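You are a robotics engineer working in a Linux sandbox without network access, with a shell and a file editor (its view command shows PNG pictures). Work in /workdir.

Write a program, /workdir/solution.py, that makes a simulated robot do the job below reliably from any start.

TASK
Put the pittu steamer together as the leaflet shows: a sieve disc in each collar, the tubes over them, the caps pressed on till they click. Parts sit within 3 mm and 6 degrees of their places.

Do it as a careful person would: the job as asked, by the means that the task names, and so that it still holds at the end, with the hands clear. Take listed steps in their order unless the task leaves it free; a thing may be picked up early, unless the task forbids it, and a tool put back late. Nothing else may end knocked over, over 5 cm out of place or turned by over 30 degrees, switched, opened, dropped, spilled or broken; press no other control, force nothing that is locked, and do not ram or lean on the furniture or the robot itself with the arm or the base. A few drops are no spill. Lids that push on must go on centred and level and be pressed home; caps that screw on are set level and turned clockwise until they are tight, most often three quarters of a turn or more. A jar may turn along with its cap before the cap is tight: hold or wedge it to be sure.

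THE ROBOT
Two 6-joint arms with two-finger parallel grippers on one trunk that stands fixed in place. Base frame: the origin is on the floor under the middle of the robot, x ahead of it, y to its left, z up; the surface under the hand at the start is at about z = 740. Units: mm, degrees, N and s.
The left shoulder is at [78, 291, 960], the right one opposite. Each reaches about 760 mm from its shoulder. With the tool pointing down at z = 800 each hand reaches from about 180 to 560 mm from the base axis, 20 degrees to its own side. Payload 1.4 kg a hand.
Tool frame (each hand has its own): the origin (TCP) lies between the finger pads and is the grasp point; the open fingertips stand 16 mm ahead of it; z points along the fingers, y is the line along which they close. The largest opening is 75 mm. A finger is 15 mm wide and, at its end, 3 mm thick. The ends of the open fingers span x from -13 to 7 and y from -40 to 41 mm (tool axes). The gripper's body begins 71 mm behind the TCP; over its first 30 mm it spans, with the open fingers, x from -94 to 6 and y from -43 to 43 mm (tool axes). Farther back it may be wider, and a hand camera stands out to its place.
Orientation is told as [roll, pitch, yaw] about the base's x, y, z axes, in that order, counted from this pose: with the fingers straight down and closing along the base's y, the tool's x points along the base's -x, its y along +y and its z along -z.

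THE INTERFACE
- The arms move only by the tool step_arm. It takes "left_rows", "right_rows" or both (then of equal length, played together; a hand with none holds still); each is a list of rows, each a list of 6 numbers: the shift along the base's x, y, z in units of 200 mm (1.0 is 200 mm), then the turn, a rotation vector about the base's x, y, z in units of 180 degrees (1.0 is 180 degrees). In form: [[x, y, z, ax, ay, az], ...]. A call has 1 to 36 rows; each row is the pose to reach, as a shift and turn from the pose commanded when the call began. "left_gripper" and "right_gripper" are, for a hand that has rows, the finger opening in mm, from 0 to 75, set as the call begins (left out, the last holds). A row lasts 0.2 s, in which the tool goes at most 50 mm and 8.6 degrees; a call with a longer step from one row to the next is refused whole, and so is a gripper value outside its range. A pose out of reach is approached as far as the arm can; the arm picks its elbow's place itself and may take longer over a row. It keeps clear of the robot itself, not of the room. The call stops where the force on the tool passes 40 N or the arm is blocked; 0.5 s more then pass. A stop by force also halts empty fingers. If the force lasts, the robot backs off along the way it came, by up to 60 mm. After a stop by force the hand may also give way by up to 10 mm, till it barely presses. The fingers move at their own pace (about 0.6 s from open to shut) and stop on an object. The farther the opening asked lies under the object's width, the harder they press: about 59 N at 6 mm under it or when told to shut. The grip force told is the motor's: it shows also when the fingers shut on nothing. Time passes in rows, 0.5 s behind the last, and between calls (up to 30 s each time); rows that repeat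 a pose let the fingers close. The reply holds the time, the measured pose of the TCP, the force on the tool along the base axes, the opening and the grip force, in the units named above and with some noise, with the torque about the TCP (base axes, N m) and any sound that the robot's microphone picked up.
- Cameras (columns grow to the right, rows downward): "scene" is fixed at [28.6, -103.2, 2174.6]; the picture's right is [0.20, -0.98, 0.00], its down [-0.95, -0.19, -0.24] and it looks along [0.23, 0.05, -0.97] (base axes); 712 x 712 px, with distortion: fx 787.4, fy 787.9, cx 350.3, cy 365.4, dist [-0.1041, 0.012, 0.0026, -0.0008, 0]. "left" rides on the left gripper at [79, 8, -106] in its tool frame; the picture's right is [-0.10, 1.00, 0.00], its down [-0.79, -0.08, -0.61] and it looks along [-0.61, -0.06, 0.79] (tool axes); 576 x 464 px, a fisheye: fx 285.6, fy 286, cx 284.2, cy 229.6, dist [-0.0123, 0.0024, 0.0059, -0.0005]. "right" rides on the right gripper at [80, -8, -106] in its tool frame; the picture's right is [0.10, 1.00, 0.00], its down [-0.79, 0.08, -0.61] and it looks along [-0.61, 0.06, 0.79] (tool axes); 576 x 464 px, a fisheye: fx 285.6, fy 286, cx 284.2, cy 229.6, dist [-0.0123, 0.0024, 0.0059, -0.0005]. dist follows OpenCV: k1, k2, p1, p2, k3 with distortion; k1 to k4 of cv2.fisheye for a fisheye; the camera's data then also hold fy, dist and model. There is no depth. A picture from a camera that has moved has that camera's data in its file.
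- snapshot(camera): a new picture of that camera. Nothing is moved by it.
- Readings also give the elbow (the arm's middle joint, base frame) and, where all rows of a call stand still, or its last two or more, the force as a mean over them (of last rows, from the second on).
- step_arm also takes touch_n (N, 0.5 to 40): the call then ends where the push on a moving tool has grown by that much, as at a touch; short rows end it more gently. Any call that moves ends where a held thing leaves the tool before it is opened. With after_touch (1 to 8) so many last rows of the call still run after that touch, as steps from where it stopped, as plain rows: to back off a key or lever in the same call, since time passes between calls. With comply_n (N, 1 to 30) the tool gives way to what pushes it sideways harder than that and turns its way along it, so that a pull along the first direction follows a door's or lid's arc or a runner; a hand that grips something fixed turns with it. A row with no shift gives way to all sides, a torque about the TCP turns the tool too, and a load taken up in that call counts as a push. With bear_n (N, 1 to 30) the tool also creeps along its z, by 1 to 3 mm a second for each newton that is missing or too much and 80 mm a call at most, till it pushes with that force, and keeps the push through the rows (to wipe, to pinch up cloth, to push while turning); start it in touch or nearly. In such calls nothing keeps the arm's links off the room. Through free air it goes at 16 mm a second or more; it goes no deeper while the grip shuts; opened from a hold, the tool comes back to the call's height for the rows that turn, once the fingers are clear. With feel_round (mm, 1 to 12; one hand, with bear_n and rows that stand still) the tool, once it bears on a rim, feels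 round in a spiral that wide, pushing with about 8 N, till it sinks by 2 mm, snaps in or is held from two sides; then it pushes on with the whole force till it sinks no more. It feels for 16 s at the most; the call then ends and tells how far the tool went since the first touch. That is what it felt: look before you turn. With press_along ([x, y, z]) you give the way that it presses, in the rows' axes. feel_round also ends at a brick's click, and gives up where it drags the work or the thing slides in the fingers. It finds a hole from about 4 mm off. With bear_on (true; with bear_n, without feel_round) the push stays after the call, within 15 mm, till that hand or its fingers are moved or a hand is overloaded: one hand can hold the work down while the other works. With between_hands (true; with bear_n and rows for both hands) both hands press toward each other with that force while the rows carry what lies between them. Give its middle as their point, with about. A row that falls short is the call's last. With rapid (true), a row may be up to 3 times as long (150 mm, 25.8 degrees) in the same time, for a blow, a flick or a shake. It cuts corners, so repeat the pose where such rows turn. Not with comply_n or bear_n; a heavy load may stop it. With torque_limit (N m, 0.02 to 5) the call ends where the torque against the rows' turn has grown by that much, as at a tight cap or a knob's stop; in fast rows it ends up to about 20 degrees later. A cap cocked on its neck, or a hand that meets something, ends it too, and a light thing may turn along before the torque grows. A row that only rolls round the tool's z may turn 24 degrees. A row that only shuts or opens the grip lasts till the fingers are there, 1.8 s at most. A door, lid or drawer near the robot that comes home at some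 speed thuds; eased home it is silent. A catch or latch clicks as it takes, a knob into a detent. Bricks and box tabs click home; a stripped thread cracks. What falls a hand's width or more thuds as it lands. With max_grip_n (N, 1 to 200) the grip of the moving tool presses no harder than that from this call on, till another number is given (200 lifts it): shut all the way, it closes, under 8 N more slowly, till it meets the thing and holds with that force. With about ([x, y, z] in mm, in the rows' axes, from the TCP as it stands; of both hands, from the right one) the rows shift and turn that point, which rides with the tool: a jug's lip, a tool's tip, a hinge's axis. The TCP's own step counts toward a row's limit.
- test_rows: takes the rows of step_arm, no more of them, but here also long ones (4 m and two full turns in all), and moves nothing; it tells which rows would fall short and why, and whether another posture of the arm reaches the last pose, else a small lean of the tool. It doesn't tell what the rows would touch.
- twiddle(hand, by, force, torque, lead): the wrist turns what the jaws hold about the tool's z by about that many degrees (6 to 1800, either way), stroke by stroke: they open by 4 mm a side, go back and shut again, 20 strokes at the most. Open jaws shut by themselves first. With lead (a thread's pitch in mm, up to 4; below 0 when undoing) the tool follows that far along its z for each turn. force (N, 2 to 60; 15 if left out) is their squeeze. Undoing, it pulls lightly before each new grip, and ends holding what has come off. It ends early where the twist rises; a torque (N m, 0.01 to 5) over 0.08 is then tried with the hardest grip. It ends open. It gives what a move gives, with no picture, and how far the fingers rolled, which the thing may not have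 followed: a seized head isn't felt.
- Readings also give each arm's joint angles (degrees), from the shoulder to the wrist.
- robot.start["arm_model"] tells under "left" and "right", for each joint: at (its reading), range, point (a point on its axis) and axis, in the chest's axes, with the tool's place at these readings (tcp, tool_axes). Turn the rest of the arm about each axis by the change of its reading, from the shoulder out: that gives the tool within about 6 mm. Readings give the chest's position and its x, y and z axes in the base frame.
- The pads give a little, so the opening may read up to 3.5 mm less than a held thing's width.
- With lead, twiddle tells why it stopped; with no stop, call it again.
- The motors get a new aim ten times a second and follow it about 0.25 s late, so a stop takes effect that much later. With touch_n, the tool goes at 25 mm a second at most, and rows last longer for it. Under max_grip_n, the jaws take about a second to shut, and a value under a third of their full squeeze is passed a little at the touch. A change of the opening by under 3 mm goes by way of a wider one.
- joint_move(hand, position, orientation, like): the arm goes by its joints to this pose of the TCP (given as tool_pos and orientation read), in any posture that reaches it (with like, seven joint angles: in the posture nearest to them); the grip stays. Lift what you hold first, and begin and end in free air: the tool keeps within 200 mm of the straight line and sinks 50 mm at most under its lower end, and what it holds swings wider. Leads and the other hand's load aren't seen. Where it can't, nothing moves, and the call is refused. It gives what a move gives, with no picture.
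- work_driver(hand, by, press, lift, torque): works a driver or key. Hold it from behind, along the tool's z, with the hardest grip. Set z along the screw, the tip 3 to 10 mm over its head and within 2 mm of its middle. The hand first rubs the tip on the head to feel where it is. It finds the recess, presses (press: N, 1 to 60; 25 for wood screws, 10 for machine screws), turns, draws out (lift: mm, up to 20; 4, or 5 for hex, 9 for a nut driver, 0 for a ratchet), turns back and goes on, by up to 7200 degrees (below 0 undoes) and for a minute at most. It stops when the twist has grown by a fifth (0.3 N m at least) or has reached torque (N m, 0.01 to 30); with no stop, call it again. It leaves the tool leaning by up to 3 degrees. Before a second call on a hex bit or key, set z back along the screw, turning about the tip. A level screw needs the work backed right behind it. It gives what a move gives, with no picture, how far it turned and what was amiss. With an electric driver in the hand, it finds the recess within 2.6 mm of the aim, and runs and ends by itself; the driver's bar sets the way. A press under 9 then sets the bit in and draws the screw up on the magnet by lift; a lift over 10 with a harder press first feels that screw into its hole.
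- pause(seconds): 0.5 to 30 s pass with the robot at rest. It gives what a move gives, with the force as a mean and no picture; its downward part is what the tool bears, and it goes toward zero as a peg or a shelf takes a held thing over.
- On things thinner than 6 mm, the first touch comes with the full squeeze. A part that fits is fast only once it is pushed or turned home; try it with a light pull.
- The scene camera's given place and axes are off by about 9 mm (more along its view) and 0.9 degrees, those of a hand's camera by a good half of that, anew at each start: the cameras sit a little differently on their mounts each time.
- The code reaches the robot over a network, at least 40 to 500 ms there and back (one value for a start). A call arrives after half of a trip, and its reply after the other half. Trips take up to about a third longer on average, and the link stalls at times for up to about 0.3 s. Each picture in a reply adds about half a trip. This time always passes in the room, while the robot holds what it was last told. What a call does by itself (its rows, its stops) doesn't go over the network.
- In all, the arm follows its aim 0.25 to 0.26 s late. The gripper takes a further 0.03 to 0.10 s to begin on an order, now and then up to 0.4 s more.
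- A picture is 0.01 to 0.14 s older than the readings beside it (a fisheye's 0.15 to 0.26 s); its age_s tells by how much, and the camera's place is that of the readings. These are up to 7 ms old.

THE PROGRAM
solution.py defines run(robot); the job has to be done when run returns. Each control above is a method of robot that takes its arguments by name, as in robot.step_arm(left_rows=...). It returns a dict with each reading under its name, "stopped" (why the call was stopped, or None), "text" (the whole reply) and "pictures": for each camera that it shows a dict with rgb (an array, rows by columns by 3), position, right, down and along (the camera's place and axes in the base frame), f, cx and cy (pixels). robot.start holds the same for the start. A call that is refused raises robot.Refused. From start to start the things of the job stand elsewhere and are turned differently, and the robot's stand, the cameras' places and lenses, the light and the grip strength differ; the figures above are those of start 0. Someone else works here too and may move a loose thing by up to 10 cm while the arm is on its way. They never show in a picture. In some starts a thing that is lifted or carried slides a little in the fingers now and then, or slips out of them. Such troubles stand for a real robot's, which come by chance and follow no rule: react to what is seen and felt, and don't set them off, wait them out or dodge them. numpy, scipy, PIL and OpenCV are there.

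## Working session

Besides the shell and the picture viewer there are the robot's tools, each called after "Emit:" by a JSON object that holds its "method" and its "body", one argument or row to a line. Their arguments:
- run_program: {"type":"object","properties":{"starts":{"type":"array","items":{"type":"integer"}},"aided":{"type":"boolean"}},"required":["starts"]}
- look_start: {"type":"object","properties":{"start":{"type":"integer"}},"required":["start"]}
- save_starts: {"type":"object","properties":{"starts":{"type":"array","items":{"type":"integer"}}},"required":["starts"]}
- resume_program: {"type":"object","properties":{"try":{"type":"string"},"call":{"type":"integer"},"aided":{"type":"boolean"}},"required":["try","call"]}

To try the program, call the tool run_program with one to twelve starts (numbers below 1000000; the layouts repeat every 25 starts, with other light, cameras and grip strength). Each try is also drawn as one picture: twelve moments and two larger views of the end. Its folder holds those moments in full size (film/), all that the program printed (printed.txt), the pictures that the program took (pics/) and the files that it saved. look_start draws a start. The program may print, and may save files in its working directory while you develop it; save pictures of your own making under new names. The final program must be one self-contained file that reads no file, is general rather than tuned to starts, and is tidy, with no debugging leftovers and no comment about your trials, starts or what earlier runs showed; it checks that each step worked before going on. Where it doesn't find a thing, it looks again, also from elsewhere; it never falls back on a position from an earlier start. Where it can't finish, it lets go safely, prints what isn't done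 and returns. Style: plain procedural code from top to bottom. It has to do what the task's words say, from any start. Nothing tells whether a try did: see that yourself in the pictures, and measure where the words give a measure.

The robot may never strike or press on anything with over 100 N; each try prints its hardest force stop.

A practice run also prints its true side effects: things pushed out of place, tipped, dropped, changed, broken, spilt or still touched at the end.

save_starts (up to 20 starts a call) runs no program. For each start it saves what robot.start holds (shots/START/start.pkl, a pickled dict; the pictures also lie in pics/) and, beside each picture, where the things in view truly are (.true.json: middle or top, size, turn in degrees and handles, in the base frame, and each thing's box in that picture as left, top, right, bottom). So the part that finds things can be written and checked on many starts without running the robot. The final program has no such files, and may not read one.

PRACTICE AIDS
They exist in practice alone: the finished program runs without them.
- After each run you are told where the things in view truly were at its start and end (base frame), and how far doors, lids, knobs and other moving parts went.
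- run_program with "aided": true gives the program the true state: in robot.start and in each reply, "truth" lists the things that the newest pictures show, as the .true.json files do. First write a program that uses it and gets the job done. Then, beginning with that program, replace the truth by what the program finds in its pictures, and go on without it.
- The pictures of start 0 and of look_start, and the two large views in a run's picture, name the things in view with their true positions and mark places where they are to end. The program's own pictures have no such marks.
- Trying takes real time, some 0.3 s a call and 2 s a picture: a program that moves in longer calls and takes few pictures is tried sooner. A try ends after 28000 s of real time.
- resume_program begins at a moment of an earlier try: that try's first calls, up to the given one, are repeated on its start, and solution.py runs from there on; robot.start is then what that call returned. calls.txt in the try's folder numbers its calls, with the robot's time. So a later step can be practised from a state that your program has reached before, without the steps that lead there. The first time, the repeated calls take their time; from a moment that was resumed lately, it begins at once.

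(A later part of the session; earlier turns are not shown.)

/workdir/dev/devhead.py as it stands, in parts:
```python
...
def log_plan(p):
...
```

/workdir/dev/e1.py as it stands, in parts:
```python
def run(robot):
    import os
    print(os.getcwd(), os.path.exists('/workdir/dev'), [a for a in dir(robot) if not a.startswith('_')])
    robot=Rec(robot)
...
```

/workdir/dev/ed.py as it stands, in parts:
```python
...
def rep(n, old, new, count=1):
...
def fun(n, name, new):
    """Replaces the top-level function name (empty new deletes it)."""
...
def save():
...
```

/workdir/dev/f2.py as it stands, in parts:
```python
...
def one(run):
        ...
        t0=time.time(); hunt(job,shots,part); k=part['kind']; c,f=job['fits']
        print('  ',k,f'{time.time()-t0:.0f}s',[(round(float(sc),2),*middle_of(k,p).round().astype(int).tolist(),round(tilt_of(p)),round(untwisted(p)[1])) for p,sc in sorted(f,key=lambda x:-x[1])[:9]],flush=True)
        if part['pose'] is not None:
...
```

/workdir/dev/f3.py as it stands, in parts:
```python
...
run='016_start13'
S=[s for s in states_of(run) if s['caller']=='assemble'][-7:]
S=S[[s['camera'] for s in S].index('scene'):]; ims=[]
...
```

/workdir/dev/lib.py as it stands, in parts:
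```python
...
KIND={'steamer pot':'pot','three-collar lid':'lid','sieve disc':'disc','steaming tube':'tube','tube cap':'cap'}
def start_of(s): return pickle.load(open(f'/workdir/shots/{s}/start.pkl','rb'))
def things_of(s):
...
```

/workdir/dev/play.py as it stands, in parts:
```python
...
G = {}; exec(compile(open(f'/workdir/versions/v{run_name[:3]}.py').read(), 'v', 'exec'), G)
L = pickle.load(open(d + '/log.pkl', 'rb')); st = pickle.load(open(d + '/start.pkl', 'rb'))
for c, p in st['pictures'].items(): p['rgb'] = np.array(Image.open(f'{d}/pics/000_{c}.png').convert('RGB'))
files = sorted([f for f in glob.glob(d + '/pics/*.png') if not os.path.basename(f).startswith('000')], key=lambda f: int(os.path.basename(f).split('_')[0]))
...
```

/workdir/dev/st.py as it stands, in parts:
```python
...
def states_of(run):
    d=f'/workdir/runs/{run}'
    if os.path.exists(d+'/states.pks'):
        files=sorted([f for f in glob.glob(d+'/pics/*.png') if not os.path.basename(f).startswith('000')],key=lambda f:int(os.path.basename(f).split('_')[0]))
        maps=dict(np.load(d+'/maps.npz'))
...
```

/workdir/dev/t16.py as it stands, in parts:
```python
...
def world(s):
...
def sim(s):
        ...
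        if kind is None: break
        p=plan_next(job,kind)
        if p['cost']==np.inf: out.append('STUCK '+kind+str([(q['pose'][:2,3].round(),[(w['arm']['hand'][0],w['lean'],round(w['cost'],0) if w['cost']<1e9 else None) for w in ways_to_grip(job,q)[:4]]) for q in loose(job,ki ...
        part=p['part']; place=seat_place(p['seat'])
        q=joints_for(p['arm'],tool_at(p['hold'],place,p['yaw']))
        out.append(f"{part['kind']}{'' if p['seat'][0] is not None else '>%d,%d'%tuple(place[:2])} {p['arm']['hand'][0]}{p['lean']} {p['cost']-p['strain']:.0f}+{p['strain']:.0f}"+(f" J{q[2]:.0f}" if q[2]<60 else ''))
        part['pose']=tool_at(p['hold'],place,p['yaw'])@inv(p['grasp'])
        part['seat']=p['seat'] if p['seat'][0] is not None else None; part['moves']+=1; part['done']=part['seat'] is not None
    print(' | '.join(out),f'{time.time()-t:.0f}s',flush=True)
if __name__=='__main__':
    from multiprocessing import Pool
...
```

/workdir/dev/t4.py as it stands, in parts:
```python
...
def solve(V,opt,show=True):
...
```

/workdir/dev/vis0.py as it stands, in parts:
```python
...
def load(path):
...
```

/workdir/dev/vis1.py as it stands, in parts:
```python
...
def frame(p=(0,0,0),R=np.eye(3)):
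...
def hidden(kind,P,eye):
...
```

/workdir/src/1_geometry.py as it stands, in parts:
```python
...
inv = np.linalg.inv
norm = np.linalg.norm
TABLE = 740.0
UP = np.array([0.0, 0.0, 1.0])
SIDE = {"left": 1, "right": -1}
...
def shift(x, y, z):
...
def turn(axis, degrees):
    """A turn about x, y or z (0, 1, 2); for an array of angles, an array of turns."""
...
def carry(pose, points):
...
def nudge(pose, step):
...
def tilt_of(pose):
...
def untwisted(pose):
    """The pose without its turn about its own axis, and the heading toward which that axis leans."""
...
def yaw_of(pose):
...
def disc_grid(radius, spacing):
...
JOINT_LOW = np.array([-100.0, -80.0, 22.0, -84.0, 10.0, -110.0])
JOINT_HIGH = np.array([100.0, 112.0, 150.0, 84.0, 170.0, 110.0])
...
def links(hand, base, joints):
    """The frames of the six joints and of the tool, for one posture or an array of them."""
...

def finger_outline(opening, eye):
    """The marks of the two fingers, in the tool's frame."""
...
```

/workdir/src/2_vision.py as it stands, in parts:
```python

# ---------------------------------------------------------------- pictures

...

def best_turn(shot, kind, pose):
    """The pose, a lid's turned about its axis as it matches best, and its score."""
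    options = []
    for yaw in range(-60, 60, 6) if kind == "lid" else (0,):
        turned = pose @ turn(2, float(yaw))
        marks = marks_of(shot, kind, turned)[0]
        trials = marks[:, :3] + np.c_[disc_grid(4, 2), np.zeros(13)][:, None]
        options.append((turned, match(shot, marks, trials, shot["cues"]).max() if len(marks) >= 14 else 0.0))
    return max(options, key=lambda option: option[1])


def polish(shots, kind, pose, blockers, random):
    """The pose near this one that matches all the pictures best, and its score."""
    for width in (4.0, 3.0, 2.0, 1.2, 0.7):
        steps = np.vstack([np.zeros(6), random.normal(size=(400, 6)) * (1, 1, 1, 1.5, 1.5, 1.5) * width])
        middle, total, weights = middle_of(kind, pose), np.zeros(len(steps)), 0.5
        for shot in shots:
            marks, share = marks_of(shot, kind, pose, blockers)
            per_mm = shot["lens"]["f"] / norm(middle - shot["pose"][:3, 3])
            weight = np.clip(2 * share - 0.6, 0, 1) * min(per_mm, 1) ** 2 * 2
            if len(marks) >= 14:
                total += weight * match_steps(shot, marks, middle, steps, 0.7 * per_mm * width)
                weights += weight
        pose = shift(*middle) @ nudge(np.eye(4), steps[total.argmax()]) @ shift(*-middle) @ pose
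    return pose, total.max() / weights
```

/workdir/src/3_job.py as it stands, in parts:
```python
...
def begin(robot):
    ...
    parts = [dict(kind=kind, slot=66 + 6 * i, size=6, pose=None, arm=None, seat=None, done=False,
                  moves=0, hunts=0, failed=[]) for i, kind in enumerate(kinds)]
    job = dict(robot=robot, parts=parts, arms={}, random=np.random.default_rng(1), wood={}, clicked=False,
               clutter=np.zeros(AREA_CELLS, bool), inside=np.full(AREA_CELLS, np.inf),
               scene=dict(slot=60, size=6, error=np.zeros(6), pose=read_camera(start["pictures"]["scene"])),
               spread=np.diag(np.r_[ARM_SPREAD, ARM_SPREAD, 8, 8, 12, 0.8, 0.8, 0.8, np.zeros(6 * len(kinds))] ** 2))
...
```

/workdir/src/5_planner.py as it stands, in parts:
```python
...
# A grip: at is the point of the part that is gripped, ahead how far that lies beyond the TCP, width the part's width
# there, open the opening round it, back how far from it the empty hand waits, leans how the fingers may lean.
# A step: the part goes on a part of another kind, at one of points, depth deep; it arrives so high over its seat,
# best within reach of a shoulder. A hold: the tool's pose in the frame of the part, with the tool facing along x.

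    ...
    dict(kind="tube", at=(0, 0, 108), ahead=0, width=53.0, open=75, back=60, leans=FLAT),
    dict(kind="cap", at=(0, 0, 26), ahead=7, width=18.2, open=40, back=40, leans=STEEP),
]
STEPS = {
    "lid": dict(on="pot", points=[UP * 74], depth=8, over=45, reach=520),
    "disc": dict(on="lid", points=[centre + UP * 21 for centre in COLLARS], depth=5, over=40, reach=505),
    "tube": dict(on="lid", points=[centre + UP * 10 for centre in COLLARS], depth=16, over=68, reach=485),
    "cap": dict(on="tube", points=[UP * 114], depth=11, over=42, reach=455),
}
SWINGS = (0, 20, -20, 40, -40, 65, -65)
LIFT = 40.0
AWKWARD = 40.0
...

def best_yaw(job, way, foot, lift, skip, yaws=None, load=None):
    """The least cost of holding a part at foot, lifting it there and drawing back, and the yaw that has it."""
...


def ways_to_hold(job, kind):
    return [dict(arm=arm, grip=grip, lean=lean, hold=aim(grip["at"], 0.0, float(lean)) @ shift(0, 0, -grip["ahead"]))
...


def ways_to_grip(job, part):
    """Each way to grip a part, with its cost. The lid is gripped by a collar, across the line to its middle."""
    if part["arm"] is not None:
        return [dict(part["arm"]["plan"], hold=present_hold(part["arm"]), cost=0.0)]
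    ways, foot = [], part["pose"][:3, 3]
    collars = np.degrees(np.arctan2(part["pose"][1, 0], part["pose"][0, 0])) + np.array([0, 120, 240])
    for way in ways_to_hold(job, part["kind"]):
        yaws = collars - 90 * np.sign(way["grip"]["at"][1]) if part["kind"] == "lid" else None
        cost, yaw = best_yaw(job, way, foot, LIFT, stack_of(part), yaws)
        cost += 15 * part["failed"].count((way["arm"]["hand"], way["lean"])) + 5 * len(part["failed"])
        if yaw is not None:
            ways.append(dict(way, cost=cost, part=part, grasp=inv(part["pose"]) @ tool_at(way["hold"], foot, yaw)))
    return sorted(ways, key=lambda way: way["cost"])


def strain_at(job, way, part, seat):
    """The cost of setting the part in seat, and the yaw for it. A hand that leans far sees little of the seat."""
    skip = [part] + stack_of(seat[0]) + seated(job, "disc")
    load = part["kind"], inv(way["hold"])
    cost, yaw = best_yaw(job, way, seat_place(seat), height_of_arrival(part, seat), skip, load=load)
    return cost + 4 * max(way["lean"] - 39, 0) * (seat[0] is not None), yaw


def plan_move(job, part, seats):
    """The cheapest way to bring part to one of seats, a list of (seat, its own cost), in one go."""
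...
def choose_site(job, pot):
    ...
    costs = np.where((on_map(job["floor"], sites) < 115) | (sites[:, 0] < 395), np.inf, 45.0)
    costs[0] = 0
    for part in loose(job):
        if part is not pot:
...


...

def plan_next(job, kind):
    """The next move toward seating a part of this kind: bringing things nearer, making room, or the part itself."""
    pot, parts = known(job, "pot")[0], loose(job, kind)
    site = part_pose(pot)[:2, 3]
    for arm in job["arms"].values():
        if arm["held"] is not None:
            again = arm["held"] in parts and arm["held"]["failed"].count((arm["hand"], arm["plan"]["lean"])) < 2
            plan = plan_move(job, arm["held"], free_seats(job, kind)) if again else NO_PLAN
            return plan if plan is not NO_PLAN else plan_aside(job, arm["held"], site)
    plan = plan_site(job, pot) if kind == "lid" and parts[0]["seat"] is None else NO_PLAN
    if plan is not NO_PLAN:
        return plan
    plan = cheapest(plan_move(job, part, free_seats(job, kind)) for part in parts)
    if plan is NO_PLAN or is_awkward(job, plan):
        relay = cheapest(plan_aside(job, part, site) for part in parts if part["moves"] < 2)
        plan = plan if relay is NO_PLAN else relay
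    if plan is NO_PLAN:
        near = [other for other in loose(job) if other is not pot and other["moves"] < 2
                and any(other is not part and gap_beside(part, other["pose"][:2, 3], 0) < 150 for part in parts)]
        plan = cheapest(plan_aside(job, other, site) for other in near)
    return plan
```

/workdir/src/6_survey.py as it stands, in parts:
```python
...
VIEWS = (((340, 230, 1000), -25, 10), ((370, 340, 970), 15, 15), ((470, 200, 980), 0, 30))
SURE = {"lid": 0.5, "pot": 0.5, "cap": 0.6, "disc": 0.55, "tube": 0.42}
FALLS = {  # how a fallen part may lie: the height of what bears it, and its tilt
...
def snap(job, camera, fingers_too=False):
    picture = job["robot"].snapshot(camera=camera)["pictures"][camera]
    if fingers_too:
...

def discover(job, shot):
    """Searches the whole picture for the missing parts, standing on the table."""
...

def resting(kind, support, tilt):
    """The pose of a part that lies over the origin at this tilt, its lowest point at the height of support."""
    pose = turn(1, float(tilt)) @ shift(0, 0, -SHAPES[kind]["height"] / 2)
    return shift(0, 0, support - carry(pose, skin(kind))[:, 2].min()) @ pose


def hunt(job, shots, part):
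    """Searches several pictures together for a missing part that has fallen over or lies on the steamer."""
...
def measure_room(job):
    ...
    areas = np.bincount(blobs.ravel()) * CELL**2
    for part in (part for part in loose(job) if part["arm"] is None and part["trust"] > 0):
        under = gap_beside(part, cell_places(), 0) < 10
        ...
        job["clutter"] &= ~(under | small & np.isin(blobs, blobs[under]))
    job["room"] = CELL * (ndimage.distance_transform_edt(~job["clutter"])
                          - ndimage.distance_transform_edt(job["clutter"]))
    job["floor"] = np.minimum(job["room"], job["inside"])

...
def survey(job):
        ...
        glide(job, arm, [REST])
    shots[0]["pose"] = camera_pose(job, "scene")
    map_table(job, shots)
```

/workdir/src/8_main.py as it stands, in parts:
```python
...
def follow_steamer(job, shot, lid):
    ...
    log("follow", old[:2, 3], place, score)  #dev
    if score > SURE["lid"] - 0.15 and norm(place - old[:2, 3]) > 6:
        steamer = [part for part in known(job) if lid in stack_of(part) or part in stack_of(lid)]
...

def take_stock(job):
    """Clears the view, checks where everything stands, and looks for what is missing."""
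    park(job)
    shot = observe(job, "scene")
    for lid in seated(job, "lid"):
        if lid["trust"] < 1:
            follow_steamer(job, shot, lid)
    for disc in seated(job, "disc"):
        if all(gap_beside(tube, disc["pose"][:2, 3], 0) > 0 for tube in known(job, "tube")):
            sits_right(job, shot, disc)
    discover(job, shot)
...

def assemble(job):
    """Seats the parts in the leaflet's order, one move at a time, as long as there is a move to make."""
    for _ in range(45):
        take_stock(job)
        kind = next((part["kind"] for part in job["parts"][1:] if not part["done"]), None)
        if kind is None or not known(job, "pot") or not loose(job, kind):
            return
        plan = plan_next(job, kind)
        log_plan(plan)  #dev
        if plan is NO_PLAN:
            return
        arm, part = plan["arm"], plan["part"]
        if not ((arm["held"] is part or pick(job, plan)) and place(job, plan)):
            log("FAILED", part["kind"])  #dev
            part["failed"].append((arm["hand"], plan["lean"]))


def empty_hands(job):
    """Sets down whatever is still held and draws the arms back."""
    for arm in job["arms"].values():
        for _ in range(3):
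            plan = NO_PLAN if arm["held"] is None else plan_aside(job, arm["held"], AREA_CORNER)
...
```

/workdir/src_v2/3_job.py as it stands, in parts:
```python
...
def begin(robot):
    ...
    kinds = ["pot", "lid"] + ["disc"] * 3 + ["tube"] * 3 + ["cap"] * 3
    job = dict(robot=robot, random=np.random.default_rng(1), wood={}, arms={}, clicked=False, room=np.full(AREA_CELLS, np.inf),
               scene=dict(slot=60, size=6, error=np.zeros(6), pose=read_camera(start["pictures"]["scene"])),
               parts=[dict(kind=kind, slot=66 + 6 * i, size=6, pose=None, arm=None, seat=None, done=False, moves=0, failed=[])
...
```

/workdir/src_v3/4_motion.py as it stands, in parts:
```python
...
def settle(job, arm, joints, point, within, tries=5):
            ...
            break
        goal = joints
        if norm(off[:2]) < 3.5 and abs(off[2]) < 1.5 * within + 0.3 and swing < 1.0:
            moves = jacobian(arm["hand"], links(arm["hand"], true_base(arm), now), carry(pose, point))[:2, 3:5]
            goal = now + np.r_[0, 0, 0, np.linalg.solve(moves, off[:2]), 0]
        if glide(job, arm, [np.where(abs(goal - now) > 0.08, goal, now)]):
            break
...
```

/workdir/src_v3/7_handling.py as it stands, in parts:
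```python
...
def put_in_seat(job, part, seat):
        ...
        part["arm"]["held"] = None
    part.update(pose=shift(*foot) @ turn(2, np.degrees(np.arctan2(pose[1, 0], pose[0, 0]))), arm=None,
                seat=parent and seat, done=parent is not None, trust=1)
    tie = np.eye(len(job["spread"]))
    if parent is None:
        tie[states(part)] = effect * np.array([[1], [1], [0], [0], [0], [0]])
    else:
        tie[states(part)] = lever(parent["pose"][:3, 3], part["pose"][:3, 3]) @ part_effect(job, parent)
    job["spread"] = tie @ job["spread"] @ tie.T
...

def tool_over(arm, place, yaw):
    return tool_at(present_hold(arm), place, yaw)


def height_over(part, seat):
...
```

```bash
cd /workdir && cat > /tmp/e.py <<'EOF'
import sys; sys.path.insert(0,'/workdir/dev')
from ed import *
# ---- vision
fun(2,'best_turn','''
def best_turn(shot, kind, pose):
    """The pose, a lid's turned about its axis as it matches best, and its score, which is less if much is hidden."""
    options = []
    for yaw in range(-60, 60, 6) if kind == "lid" else (0,):
        turned = pose @ turn(2, float(yaw))
        marks, share = marks_of(shot, kind, turned)
        trials = marks[:, :3] + np.c_[disc_grid(4, 2), np.zeros(13)][:, None]
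        score = match(shot, marks, trials, shot["cues"]).max() if len(marks) >= 14 else 0.0
        options.append((turned, score * min(share / 0.8, 1)))
    return max(options, key=lambda option: option[1])
''')
fun(2,'polish','''
def polish(shots, kind, pose, blockers, random):
    """The pose near this one that matches all the pictures best, and its score."""
    freedom = np.array([1, 1, 1, 1.5, 1.5, 1.5] if pose[2, 3] > TABLE + 1 else [1, 1, 0, 0, 0, 1.5])
    for width in (4.0, 3.0, 2.0, 1.2, 0.7):
        steps = np.vstack([np.zeros(6), random.normal(size=(400, 6)) * freedom * width])
        middle, total, weights = middle_of(kind, pose), np.zeros(len(steps)), 0.5
        for shot in shots:
            marks, share = marks_of(shot, kind, pose, blockers)
            per_mm = shot["lens"]["f"] / norm(middle - shot["pose"][:3, 3])
            weight = np.clip(2 * share - 0.6, 0, 1) * min(per_mm, 1) ** 2 * 2
            if len(marks) >= 14:
                total += weight * match_steps(shot, marks, middle, steps, 0.7 * per_mm * width)
                weights += weight
        pose = shift(*middle) @ nudge(np.eye(4), steps[total.argmax()]) @ shift(*-middle) @ pose
    return pose, total.max() / weights
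''')
rep(3,'moves=0, hunts=0, failed=[])','moves=0, hunts=[], failed=[])')
rep(3,'inside=np.full(AREA_CELLS, np.inf),','inside=np.full(AREA_CELLS, np.inf),\n               room=np.full(AREA_CELLS, np.inf),')
# ---- motion
rep(4,'''        goal = joints
        if norm(off[:2]) < 3.5 and abs(off[2]) < 1.5 * within + 0.3 and swing < 1.0:
            moves = jacobian(arm["hand"], links(arm["hand"], true_base(arm), now), carry(pose, point))[:2, 3:5]
            goal = now + np.r_[0, 0, 0, np.linalg.solve(moves, off[:2]), 0]
''','''        moves = jacobian(arm["hand"], links(arm["hand"], true_base(arm), now), carry(pose, point))[:3, 3:5]
        trim = np.linalg.lstsq(moves[:2], off[:2], rcond=None)[0]
        by_wrist = norm(trim) < 1.0 and abs(off[2] - moves[2] @ trim) < 1.5 * within + 0.3 and swing < 1.0
        goal = now + np.r_[0, 0, 0, trim, 0] if by_wrist else joints
''')
# ---- survey
rep(6,'SURE = {"lid": 0.5, "pot": 0.5, "cap": 0.6, "disc": 0.55, "tube": 0.42}','SURE = {"lid": 0.55, "pot": 0.6, "cap": 0.65, "disc": 0.62, "tube": 0.48}')
fun(6,'discover','''
def vacant_for(job, radius):
    """The cells in the arms' range where something of this radius has room beside the known parts."""
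    places = cell_places()
    vacant = np.any([norm(places - nominal_base(hand)[:2, 3], axis=2) < 760 for hand in SIDE], axis=0)
    for other in known(job):
        vacant &= other["arm"] is not None or gap_beside(other, places, radius) > -12
    return vacant


def discover(job, shot):
    """Searches the whole picture for the missing parts, standing on the table."""
    for kind in (kind for kind in SURE if missing(job, kind)):
        radius = SHAPES[kind]["radius"]
        scores, counts = score_map(shot, kind, blockers_of(job, None), shift(0, 0, TABLE), vacant_for(job, radius))
        peaks = best_cells(scores * (counts > 0.3), len(missing(job, kind)) + 4, 1.6 * radius)
        candidates = [best_turn(shot, kind, shift(*place, TABLE)) for place, score in peaks
                      if score > 0.25 and on_wood(shot, kind, place)]
        job.setdefault("cands", []).extend((shot["camera"], kind, *each) for each in candidates)  #dev
        for pose, score in sorted(candidates, key=lambda candidate: -candidate[1]):
            for part in missing(job, kind)[:1] if score > SURE[kind] else ():
                part.update(pose=pose, trust=0)
                enter(job, shot, part)
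                log("found", shot["camera"], kind, pose[:2, 3], round(score, 2))  #dev
                if not track(job, shot, part, (2.0,)):
                    give_up(part)
    measure_room(job)
''')
fun(6,'resting','')
rep(1,'''def finger_outline(''','''def resting(kind, support, tilt):
    """The pose of a part that lies over the origin at this tilt, its lowest point at the height of support."""
    pose = turn(1, float(tilt)) @ shift(0, 0, -SHAPES[kind]["height"] / 2)
    return shift(0, 0, support - carry(pose, skin(kind))[:, 2].min()) @ pose


def finger_outline(''')
fun(6,'hunt','''
def hunt(job, shots, part, falls):
    """Searches several pictures together for a missing part, which stands on the table or lies in one of these ways."""
    kind, blockers, candidates = part["kind"], blockers_of(job, None), []
    blurred = [dict(shot, cues=cv2.GaussianBlur(shot["cues"], (0, 0), 1.2)) for shot in shots]
    on_pot = sum((gap_beside(pot, cell_places(), 0) < 5 for pot in known(job, "pot")), np.zeros(AREA_CELLS)) > 0
    for support, tilt in ((0, 0), *falls):
        region = on_pot if support else vacant_for(job, 0 if tilt else SHAPES[kind]["radius"])
        region = region & (job["inside"] > 0) & (job["room"] > -10) if tilt else region
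        for heading in range(0, 360, 360 if tilt == 0 else 45 if tilt < 30 else 15):
            rest = turn(2, float(heading)) @ resting(kind, TABLE + support, tilt)
            maps = np.array([score_map(shot, kind, blockers, rest, region) for shot in blurred])
            scores = maps.prod(1).sum(0) / (maps[:, 1].sum(0) + 0.7)
            candidates += [(shift(*place, 0) @ rest, score) for place, score in best_cells(scores, 4, 30) if score > 0]
    candidates = [pose for pose, score in sorted(candidates, key=lambda candidate: -candidate[1]) if all(
        norm(middle_of(kind, pose) - middle_of(other, at)) > SHAPES[kind]["radius"] * (other not in ("pot", "lid"))
        for other, at in blockers)]
    fits = [(shift(0, 0, 0), 0.0)]
    for pose in candidates[:16]:
        turned = max((best_turn(shot, kind, pose) for shot in shots), key=lambda option: option[1])[0]
        pose, score = polish(shots, kind, turned, blockers, job["random"])
        fits.append((pose, score - 0.1 * sum(norm((pose - before)[:3, 3]) < 15 for before in part["hunts"])))
    job["fits"] = fits  #dev
    pose, score = max(fits, key=lambda fit: fit[1])
    part["hunts"].append(pose)
    log("hunted", kind, score, middle_of(kind, pose), tilt_of(pose), untwisted(pose)[1])  #dev
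    if score > 0.35:
        part.update(pose=pose, trust=2)
        forget(job, part, slack_of(part, 3.0) + np.eye(6) * 0.05**2)
        measure_room(job)
''')
rep(6,'''for part in (part for part in loose(job) if part["arm"] is None and part["trust"] > 0):''','''for part in (part for part in loose(job) if part["arm"] is None):''')
rep(6,'''    job["room"] = CELL * (ndimage.distance_transform_edt(~job["clutter"])
                          - ndimage.distance_transform_edt(job["clutter"]))
''','''    job["room"] = CELL * (ndimage.distance_transform_edt(~job["clutter"])
                          - ndimage.distance_transform_edt(job["clutter"]))
''')
rep(3,'\n               room=np.full(AREA_CELLS, np.inf),','')
rep(6,'''    shots[0]["pose"] = camera_pose(job, "scene")
''','''    shots[0]["pose"] = camera_pose(job, "scene")
    for part in missing(job):
        hunt(job, shots, part, ())
''')
# ---- planner
rep(5,'''# there, open the opening round it, back how far from it the empty hand waits, leans how the fingers may lean.
''','''# there, open the opening round it, back how far from it the empty hand waits, leans how the fingers may lean.
# A grip with a tip is for a part that has fallen over; it is let go that far from upright and rights itself.
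''')
rep(5,'''    dict(kind="cap", at=(0, 0, 26), ahead=7, width=18.2, open=40, back=40, leans=STEEP),
''','''    dict(kind="cap", at=(0, 0, 26), ahead=7, width=18.2, open=40, back=40, leans=STEEP),
    dict(kind="disc", at=(0, 0, 1), ahead=9, width=41.0, open=62, back=50, leans=(100, 110, -100, -110), tip=52),
    dict(kind="tube", at=(0, 0, 72), ahead=3, width=59.0, open=75, back=70, leans=(50, 65, -50, -60), tip=0),
    dict(kind="tube", at=(0, 0, 108), ahead=3, width=53.0, open=75, back=60, leans=(70, 85, -70, -80), tip=0),
    dict(kind="cap", at=(0, 0, 6), ahead=9, width=58.0, open=75, back=55, leans=(100, 112, -100, -112), tip=52),
''')
rep(5,'SWINGS = (0, 20, -20, 40, -40, 65, -65)\n','SWINGS = np.array([0, 20, -20, 40, -40, 65, -65])\nALL_ROUND = np.arange(-120, 121, 15)\n')
fun(5,'tool_at','''
def tool_at(hold, frame, yaw):
    """The tool pose, facing yaw, that has a part lie like frame."""
    return frame @ turn(2, float(yaw)) @ hold
''')
fun(5,'best_yaw','''
def best_yaw(job, way, frame, yaws, lift, skip, load=None):
    """The least cost of holding a part like frame, lifting it there and drawing back, and the yaw that has it."""
    arm, grip, options = way["arm"], way["grip"], []
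    for yaw in yaws:
        pose = tool_at(way["hold"], frame, yaw)
        swing = abs((yaw - bearing_of(arm["hand"], frame[:3, 3]) + 180) % 360 - 180)
        poses = pose, shift(0, 0, lift) @ pose, pose @ shift(0, 0, -grip["back"] / 2), pose @ shift(0, 0, -grip["back"])
        postures = [joints_for(arm, each) for each in poses if swing < 70 or "tip" in grip]
        if postures and all(joints is not None for joints in postures):
            options.append((yaw, swing, postures))
    if not options:
        return np.inf, None
    yaws, swings, postures = map(np.array, zip(*options))
    laden = clearance(job, arm, postures[:, :2].reshape(-1, 6), grip["open"], load, skip)
    empty = clearance(job, arm, postures[:, 2:].reshape(-1, 6), grip["open"], None, skip)
    gaps = np.minimum(laden, empty).reshape(-1, 2).min(1)
    spare = np.minimum(postures - JOINT_LOW, JOINT_HIGH - postures)[..., 3:].min((1, 2))
    costs = (0.15 * swings + 0.3 * abs(way["lean"] - 20) + np.maximum(62 - postures[..., 2].min(1), 0) ** 2 / 40
             + np.maximum(8 - spare, 0) ** 2 / 4 + np.maximum(ROOMY - gaps, 0) ** 2 / 20)
    costs[gaps < TIGHT] = np.inf
    return costs.min(), yaws[costs.argmin()]
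''')
fun(5,'ways_to_hold','''
def ways_to_hold(job, kind, fallen=False):
    return [dict(arm=arm, grip=grip, lean=lean, hold=aim(grip["at"], 0.0, float(lean)) @ shift(0, 0, -grip["ahead"]),
                 release=resting(kind, 14 * bool(grip.get("tip")), np.sign(lean) * grip.get("tip", 0)))
            for arm in job["arms"].values() for grip in GRIPS if grip["kind"] == kind and ("tip" in grip) == fallen
            for lean in grip["leans"]]
''')
fun(5,'ways_to_grip','''
def ways_to_grip(job, part):
    """Each way to grip a part, with its cost. The lid is gripped by a collar, across the line to its middle."""
    if part["arm"] is not None:
        return [dict(part["arm"]["plan"], hold=present_hold(part["arm"]), cost=0.0)]
    ways, (frame, heading) = [], untwisted(part["pose"])
    skip = stack_of(part) + (known(job, "pot") + known(job, "lid")) * (frame[2, 3] > TABLE + 60)
    for way in ways_to_hold(job, part["kind"], tilt_of(frame) > 60):
        yaws = bearing_of(way["arm"]["hand"], frame[:3, 3]) + SWINGS
        if part["kind"] == "lid":
            yaws = yaw_of(inv(frame) @ part["pose"]) + np.array([0, 120, 240]) - 90 * np.sign(way["grip"]["at"][1])
        elif "tip" in way["grip"]:
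            yaws = [heading + 180 * (way["lean"] < 0)]
        cost, yaw = best_yaw(job, way, frame, yaws, LIFT, skip)
        cost += 15 * part["failed"].count((way["arm"]["hand"], way["lean"])) + 5 * len(part["failed"])
        if yaw is not None:
            ways.append(dict(way, cost=cost, part=part, grasp=inv(part["pose"]) @ tool_at(way["hold"], frame, yaw)))
    return sorted(ways, key=lambda way: way["cost"])
''')
fun(5,'strain_at','''
def strain_at(job, way, part, seat):
    """The cost of setting the part in seat, and the yaw for it. A hand that leans far sees little of the seat."""
    skip, foot = [part] + stack_of(seat[0]) + seated(job, "disc"), seat_place(seat)
    yaws = bearing_of(way["arm"]["hand"], foot) + (ALL_ROUND if "tip" in way["grip"] else SWINGS)
    cost, yaw = best_yaw(job, dict(way, hold=way["release"] @ way["hold"]), shift(*foot), yaws,
                         height_of_arrival(part, seat), skip, (part["kind"], inv(way["hold"])))
    return cost + 4 * max(way["lean"] - 39, 0) * (seat[0] is not None), yaw
''')
rep(5,'    costs[0] = 0\n','    costs[0] = np.inf if astray(pot) else 0\n')
fun(5,'plan_next','''
def plan_next(job, kind):
    """The next move toward seating a part of this kind.

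    In turn: what is held, what has fallen, bringing the pot nearer, the part itself, and making room for it.
    """
    pot, parts = known(job, "pot")[0], [part for part in loose(job, kind) if not astray(part)]
    site = part_pose(pot)[:2, 3]
    for arm in job["arms"].values():
        if arm["held"] is not None:
            again = arm["held"] in parts and arm["held"]["failed"].count((arm["hand"], arm["plan"]["lean"])) < 2
            fit = again and "tip" not in arm["plan"]["grip"]
            plan = plan_move(job, arm["held"], free_seats(job, kind)) if fit else NO_PLAN
            return plan if plan is not NO_PLAN else plan_aside(job, arm["held"], site)
    plan = cheapest(plan_aside(job, part, site) for part in loose(job)
                    if part is not pot and astray(part) and len(part["failed"]) < 6)
    if plan is NO_PLAN and kind == "lid" and all(part["seat"] is None for part in parts):
        plan = plan_site(job, pot)
    if plan is not NO_PLAN:
        return plan
    plan = cheapest(plan_move(job, part, free_seats(job, kind)) for part in parts)
    if plan is NO_PLAN or is_awkward(job, plan):
        relay = cheapest(plan_aside(job, part, site) for part in parts if part["moves"] < 2)
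        plan = plan if relay is NO_PLAN else relay
    if plan is NO_PLAN:
        near = [other for other in loose(job) if other is not pot and other["moves"] < 2 and any(
            other is not part and gap_beside(part, other["pose"][:2, 3], 0) < 150 for part in loose(job, kind))]
        plan = cheapest(plan_aside(job, other, site) for other in near)
    return plan
''')
# ---- handling
fun(7,'tool_over','''
def tool_over(arm, place, yaw):
    return tool_at(arm["plan"]["release"] @ present_hold(arm), shift(*place), yaw)
''')
rep(7,'''turn(2, np.degrees(np.arctan2(pose[1, 0], pose[0, 0]))), arm=None,
                seat=parent and seat, done=parent is not None, trust=1)''','''turn(2, yaw_of(pose)), arm=None, seat=parent and seat, done=parent is not None,
                trust=1)''')
rep(7,'''    if parent is None:
        slide(job, arm, [tool_over(arm, seat_place(seat) + UP * 8, plan["yaw"])], 12)
    if not ((parent is None or find_seat(job, arm, seat, plan["yaw"])) and press_home(job, arm, seat)):
''','''    tipped = plan["grip"].get("tip")
    if parent is None:
        slide(job, arm, [tool_over(arm, seat_place(seat) + UP * (0 if tipped else 8), plan["yaw"])], 12)
    if not (tipped or (parent is None or find_seat(job, arm, seat, plan["yaw"])) and press_home(job, arm, seat)):
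''')
# ---- main
rep(8,'if score > SURE["lid"] - 0.15 and','if score > 0.35 and')
fun(8,'search','''
def look_over(job, camera):
    """Checks where everything stands in a new picture, and searches it for what is missing."""
    shot = observe(job, camera)
    for lid in seated(job, "lid"):
        if lid["trust"] < 1:
            follow_steamer(job, shot, lid)
    discover(job, shot)
    return shot


def wanted(job):
    """The missing parts that are still worth a search, and the steamer's lid if it was not seen where it belongs."""
    return ([part for part in missing(job) if len(part["hunts"]) < 4]
            + [lid for lid in seated(job, "lid") if lid["trust"] < 0])


def search(job, shots):
    """Looks for what is wanted from the empty hands, and at last in all the pictures together."""
    for hand, arm in job["arms"].items():
        for view in VIEWS:
            for rise in (0, 40, 80) if wanted(job) and arm["held"] is None else ():
                pose = shift(0, 0, rise) @ view_pose(hand, view)
                joints = joints_for(arm, pose)
                if joints is not None and clearance(job, arm, joints[None], 75)[0] > ROOMY and travel(job, arm, pose, 75):
                    shots.append(look_over(job, hand))
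                    break
        park(job)
    for part in wanted(job):
        if part["pose"] is None:
            hunt(job, shots, part, FALLS[part["kind"]])
''')
fun(8,'take_stock','''
def take_stock(job):
    """Clears the view, checks where everything stands, and looks for what is missing."""
    park(job)
    shot = look_over(job, "scene")
    for disc in seated(job, "disc"):
        if all(gap_beside(tube, disc["pose"][:2, 3], 0) > 0 for tube in known(job, "tube")):
            sits_right(job, shot, disc)
    search(job, [shot])
''')
fun(8,'assemble','''
def assemble(job):
    """Seats the parts in the leaflet's order, one move at a time, as long as there is a move to make."""
    idle = 0
    for _ in range(50):
        take_stock(job)
        kind = next((part["kind"] for part in job["parts"][1:] if not part["done"]), None)
        if kind is None or idle > 2:
            return
        plan = plan_next(job, kind) if known(job, "pot") else NO_PLAN
        log_plan(plan)  #dev
        idle = idle + 1 if plan is NO_PLAN else 0
        if idle:
            continue
        arm, part = plan["arm"], plan["part"]
        if not ((arm["held"] is part or pick(job, plan)) and place(job, plan)):
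            log("FAILED", part["kind"])  #dev
            part["failed"].append((arm["hand"], plan["lean"]))
            if len(part["failed"]) % 3 == 2 and part["arm"] is None and part["seat"] is None:
                give_up(part)
''')
save()
EOF
python /tmp/e.py && cat > dev/sv.py <<'EOF'
"""Replays the survey of recorded runs with the present source and compares what it finds with the truth."""
import lib
from lib import *
from PIL import Image
OUT=[]
def log(*a,level=1):
    if str(a[0]).strip() in ('hunted','GIVENUP'): OUT.append(' '.join(str(x) for x in a))
lib.log=log; lib.report=lambda *a: None
class Fake:
    class Refused(Exception): pass
    def __init__(s,run):
        d=f'/workdir/runs/{run}'; s.L=pickle.load(open(d+'/log.pkl','rb')); s.start=pickle.load(open(d+'/start.pkl','rb')); s.i=0
        for c,p in s.start['pictures'].items(): p['rgb']=np.array(Image.open(f'{d}/pics/000_{c}.png').convert('RGB'))
        files=sorted([f for f in glob.glob(d+'/pics/*.png') if not os.path.basename(f).startswith('000')],key=lambda f:int(os.path.basename(f).split('_')[0]))
        s.files=dict(zip([i for i,e in enumerate(s.L) if e[0]=='snapshot'],files)); s.truth={}
    def snapshot(s,camera):
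        while s.L[s.i][0]!='snapshot': s.i+=1
        r=s.L[s.i][2]; pic=dict(r['pictures'][camera],rgb=np.array(Image.open(s.files[s.i]).convert('RGB'))); s.i+=1
        for t in r.get('truth') or []:
            if t['name'] in KIND: s.truth[(t['name'],round(t['centre'][0]/10),round(t['centre'][1]/10))]=t
        return dict(pictures={camera:pic})
    def move(s,**k):
        if s.L[s.i][0]!='snapshot': s.i+=1
        return s.L[s.i-1][2]
    step_arm=joint_move=pause=move
def one(run):
    OUT.clear(); t0=time.time(); r=Fake(run); job=begin(r)
    try: survey(job)
    except Exception as e:
        import traceback; print(run,traceback.format_exc()[-600:]); return []
    T=list(r.truth.values()); d=lambda k,p: min([norm(p[:2,3]-t['centre'][:2]) for t in T if KIND[t['name']]==k]+[999])
    print(run,'missing',[p['kind'] for p in missing(job)],'wrong',[(p['kind'],p['pose'][:2,3].round()) for p in known(job) if d(p['kind'],p['pose'])>20],OUT,f'{time.time()-t0:.0f}s',flush=True)
    return [(run,c,k,d(k,p)<32,sc,p[:2,3]) for c,k,p,sc in job['cands']]
if __name__=='__main__':
    from multiprocessing import Pool
    runs=[os.path.basename(d) for a in sys.argv[1:] for d in sorted(glob.glob(f'/workdir/runs/{a}*')) if os.path.exists(d+'/start.pkl')]
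    C=sum(Pool(2).map(one,runs,1),[]); pickle.dump(C,open('/tmp/cands.pkl','wb'))
    for k in SURE:
        print(k,'true',np.percentile([c[4] for c in C if c[2]==k and c[3]],(2,10,25,50,90)),'false',[(c[0][2:].replace('start',''),c[1][0],round(float(c[4]),2),*c[5].astype(int).tolist()) for c in sorted(C,key=lambda c:-c[4]) if c[2]==k and not c[3]][:6])
EOF
cd dev; timeout 570 python sv.py 018 015 014
```

```text
018_start202 missing [] wrong [] [] 13s
018_start201 missing [] wrong [] [] 16s
018_start205 missing [] wrong [] [] 14s
018_start203 missing [] wrong [] [] 21s
018_start208 missing [] wrong [] [] 14s
018_start210 missing [] wrong [] [] 12s
018_start211 missing [] wrong [] [] 11s
018_start213 missing [] wrong [] [] 11s
018_start217 missing [] wrong [] [] 12s
018_start219 missing [] wrong [] [] 14s
018_start221 missing [] wrong [] [] 13s
018_start224 missing [] wrong [] [] 17s
015_start10 missing [] wrong [] [] 16s
015_start101 missing [] wrong [] ['  GIVENUP cap [ 380.8 -414.4  740. ]'] 11s
015_start103 missing [] wrong [] [] 15s
015_start105 missing [] wrong [] [] 15s
015_start108 missing [] wrong [] [] 13s
015_start11 missing [] wrong [] [] 15s
015_start19 missing [] wrong [] [] 19s
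015_start2 missing [] wrong [] [] 19s
015_start21 missing [] wrong [] [] 12s
015_start24 missing [] wrong [] [] 13s
014_start10 missing [] wrong [] [] 18s
014_start11 missing [] wrong [] [] 16s
014_start15 missing [] wrong [] [] 11s
014_start18 missing [] wrong [] [] 10s
014_start16 missing [] wrong [] ['  GIVENUP cap [ 253.  -469.2  740. ]'] 17s
014_start19 missing [] wrong [] [] 14s
014_start2 missing [] wrong [] [] 16s
014_start20 missing [] wrong [] [] 12s
014_start7 missing [] wrong [] [] 12s
014_start9 missing [] wrong [] [] 10s
lid true [0.6 0.8 0.8 0.8 0.9] false [('5_101', 's', 0.83, 598, 214), ('4_7', 's', 0.82, 686, 278), ('4_2', 's', 0.4, 546, 10), ('5_2', 's', 0.4, 546, 10), ('8_217', 's', 0.4, 514, -82), ('4_9', 's', 0.4, 642, -70)]
pot true [0.9 0.9 0.9 0.9 0.9] false [('8_203', 's', 0.56, 442, 246), ('8_203', 'l', 0.45, 762, -482), ('8_203', 'l', 0.44, 438, -590), ('8_219', 's', 0.44, 734, -54), ('8_221', 's', 0.43, 658, -634), ('5_21', 's', 0.43, 734, 158)]
cap true [0.7 0.9 0.9 0.9 1. ] false [('4_2', 's', 0.95, 414, -146), ('5_2', 's', 0.95, 414, -146), ('5_11', 's', 0.64, 418, 190), ('4_11', 's', 0.64, 418, 190), ('5_103', 's', 0.62, 606, -130), ('5_21', 's', 0.6, 818, -266)]
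disc true [0.4 0.7 0.8 0.8 0.8] false [('8_224', 's', 0.48, 410, -346), ('8_201', 's', 0.48, 370, -426), ('8_211', 's', 0.4, 382, 94), ('8_210', 's', 0.4, 534, -306), ('8_217', 's', 0.39, 702, -442), ('5_11', 's', 0.39, 430, 190)]
tube true [0.3 0.4 0.5 0.6 0.7] false [('4_20', 's', 0.36, 554, -306), ('4_20', 's', 0.32, 498, -170), ('5_101', 's', 0.3, 526, -270), ('4_7', 's', 0.29, 550, -398), ('5_101', 's', 0.27, 490, -142), ('8_201', 'l', 0.27, 694, -278)]
```

```bash
cd /workdir; sed -i 's/^SURE = .*/SURE = {"lid": 0.6, "pot": 0.7, "cap": 0.72, "disc": 0.62, "tube": 0.45}/' src/6_survey.py; cd dev; sed -i "s/q=joints_for(p\['arm'\],tool_at(p\['hold'\],place,p\['yaw'\]))/q=joints_for(p['arm'],tool_at(p['hold'],shift(*place),p['yaw']))/; s/part\['pose'\]=tool_at(p\['hold'\],place,p\['yaw'\])/part['pose']=tool_at(p['hold'],shift(*place),p['yaw'])/" t16.py; cat > f4.py <<'EOF'
from t16 import *
def one(a):
    kind,tilt,place=a
    job=world(0)
    for p in known(job):
        if p['kind']=='pot': p['pose']=shift(430,0,TABLE)
        else: p['pose']=None
    part=missing(job,kind)[0]; row=[]
    for h in range(0,360,30):
        part['pose']=shift(*place,0)@turn(2,float(h))@resting(kind,TABLE,tilt)
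        p=plan_aside(job,part,np.array([430,0]))
        row.append('      -     ' if p is NO_PLAN else f"{p['arm']['hand'][0]}{p['lean']:4d}/{p['cost']:3.0f} {p['yaw']-bearing_of(p['arm']['hand'],seat_place(p['seat'])):3.0f}")
    print(kind,place,'|'.join(row),flush=True)
from multiprocessing import Pool
Pool(2).map(one,[(k,t,p) for k,t in (('tube',90),('cap',141),('disc',128)) for p in ((330,-200),(450,-300),(560,-200),(650,-300),(480,-480),(330,-400))],1)
EOF
time python f4.py
```

```text
multiprocessing.pool.RemoteTraceback: 
"""
Traceback (most recent call last):
  File "/workdir/dev/f4.py", line 11, in one
    p=plan_aside(job,part,np.array([430,0]))
  File "/workdir/src/5_planner.py", line 259, in plan_aside
    return plan_move(job, part, seats)
  File "/workdir/src/5_planner.py", line 198, in plan_move
    for way in ways_to_grip(job, part):
               ~~~~~~~~~~~~^^^^^^^^^^^
  File "/workdir/src/5_planner.py", line 172, in ways_to_grip
    skip = stack_of(part) + (known(job, "pot") + known(job, "lid")) * (frame[2, 3] > TABLE + 60)
                            ~~~~~~~~~~~~~~~~~~~~~~~~~~~~~~~~~~~~~~~~^~~~~~~~~~~~~~~~~~~~~~~~~~~~
TypeError: can't multiply sequence by non-int of type 'numpy.bool'
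"""

The above exception was the direct cause of the following exception:

Traceback (most recent call last):
  File "/workdir/dev/f4.py", line 15, in <module>
    Pool(2).map(one,[(k,t,p) for k,t in (('tube',90),('cap',141),('disc',128)) for p in ((330,-200),(450,-300),(560,-200),(650,-300),(480,-480),(330,-400))],1)
    ~~~~~~~~~~~^^^^^^^^^^^^^^^^^^^^^^^^^^^^^^^^^^^^^^^^^^^^^^^^^^^^^^^^^^^^^^^^^^^^^^^^^^^^^^^^^^^^^^^^^^^^^^^^^^^^^^^^^^^^^^^^^^^^^^^^^^^^^^^^^^^^^^^^^^^^^^^^
TypeError: can't multiply sequence by non-int of type 'numpy.bool'

real	0m0.943s
user	0m0.901s
sys	0m0.216s
```

```bash
cd /workdir; sed -i 's/\* (frame\[2, 3\] > TABLE + 60)/* int(frame[2, 3] > TABLE + 60)/' src/5_planner.py; cd dev; time python f4.py
```

```text
tube (450, -300) r  85/ 54   0|r  85/ 53   0|r  85/ 57   0|r  50/ 46   0|r  50/ 51   0|r -50/ 73 105|r -50/ 70 105|r -50/ 74 105|r  50/ 51   0|r  50/ 46   0|r  85/ 57   0|r  85/ 53   0
tube (330, -200) r  70/ 44 -15|r  85/ 74   0|r  85/ 81   0|l -60/ 95 105|r  50/ 48   0|l -60/ 83 105|l  65/ 97 -30|      -     |r -60/ 75 -105|r  50/ 47   0|r  50/ 42   0|r  65/ 46 -15
tube (650, -300)       -     |      -     |      -     |      -     |r  50/ 68   0|r -50/ 68 105|r -50/ 63 105|r -50/ 68 105|r  50/ 68   0|      -     |      -     |      -     
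tube (560, -200)       -     |      -     |      -     |      -     |r  65/ 69 -15|r -50/ 73 105|r -50/ 67 105|r -50/ 68 105|r -50/ 72 105|r  50/ 56   0|      -     |      -     
tube (480, -480)       -     |      -     |r  85/ 60   0|r  50/ 46   0|r -50/ 68 105|r -50/ 64 105|r -50/ 67 105|r -80/144 -120|      -     |      -     |      -     |      -     
cap (330, -200) r 112/ 81 -15|      -     |      -     |      -     |r 100/ 84   0|r 112/118 -15|l 112/131  30|      -     |      -     |r 100/ 70   0|r 100/ 66   0|r 100/ 75   0
tube (330, -400) r  70/ 44 -15|r  65/ 46 -15|r  50/ 43   0|r  50/ 48   0|r -60/ 75 -105|      -     |      -     |r -60/ 83 -105|r  85/ 79   0|      -     |r  85/ 56   0|r  70/ 44 -15
cap (450, -300)       -     |      -     |      -     |r 100/ 69   0|r 100/ 74   0|r-100/106 -105|r-100/109 -105|r-100/106 105|r 100/ 74   0|r 100/ 69   0|      -     |      -     
cap (560, -200)       -     |      -     |      -     |      -     |r 112/105 -15|r-100/101 105|r-100/ 96 105|r-100/ 97 105|r-100/101 105|r 100/ 75   0|      -     |      -     
cap (650, -300)       -     |      -     |      -     |      -     |      -     |r-100/ 99 105|r-100/ 94 105|r-100/ 99 105|      -     |      -     |      -     |      -     
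cap (480, -480)       -     |      -     |r 112/ 93 -15|r 100/ 71   0|r-100/100 105|r-100/ 95 105|r-100/ 98 105|      -     |      -     |      -     |      -     |      -     
cap (330, -400) r 112/ 81 -15|r 100/ 75   0|r 100/ 66   0|r 100/ 70   0|      -     |      -     |      -     |r 112/118 -15|r-100/135 105|      -     |      -     |r 112/ 82 -15
disc (330, -200) r 100/ 61   0|r 100/ 80   0|r 110/ 91 -15|r 110/105 -15|r 100/ 73   0|r 100/ 93   0|l 100/ 99   0|r-100/106 105|r-100/111 105|r 100/ 74   0|r 100/ 70   0|r 100/ 65   0
disc (450, -300)       -     |r 110/ 99 -15|r 100/ 73   0|r 100/ 73   0|r 100/ 80   0|r-100/115 105|r-100/111 105|r-100/114 105|r 100/ 80   0|r 100/ 73   0|r 100/ 73   0|r 110/ 99 -15
disc (650, -300)       -     |      -     |      -     |      -     |      -     |r-100/146 105|r-100/119 105|r-100/146 105|      -     |      -     |      -     |      -     
disc (560, -200)       -     |      -     |      -     |      -     |r 100/ 81   0|r-100/111 105|r-100/106 105|r-100/108 105|r-100/112 105|r 100/ 75   0|      -     |      -     
disc (480, -480)       -     |      -     |r 100/ 73   0|r 100/ 75   0|r-100/110 105|r-100/106 105|r-100/108 105|r-100/124 105|      -     |      -     |      -     |      -     
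disc (330, -400) r 100/ 61   0|r 100/ 65   0|r 100/ 70   0|r 100/ 74   0|r-100/111 105|r-100/106 105|r-100/128 105|r 100/ 93   0|r 110/101 -15|r 110/116 -15|r 110/ 91 -15|r 100/ 59   0
real	0m46.729s
user	1m29.933s
sys	0m0.196s
```

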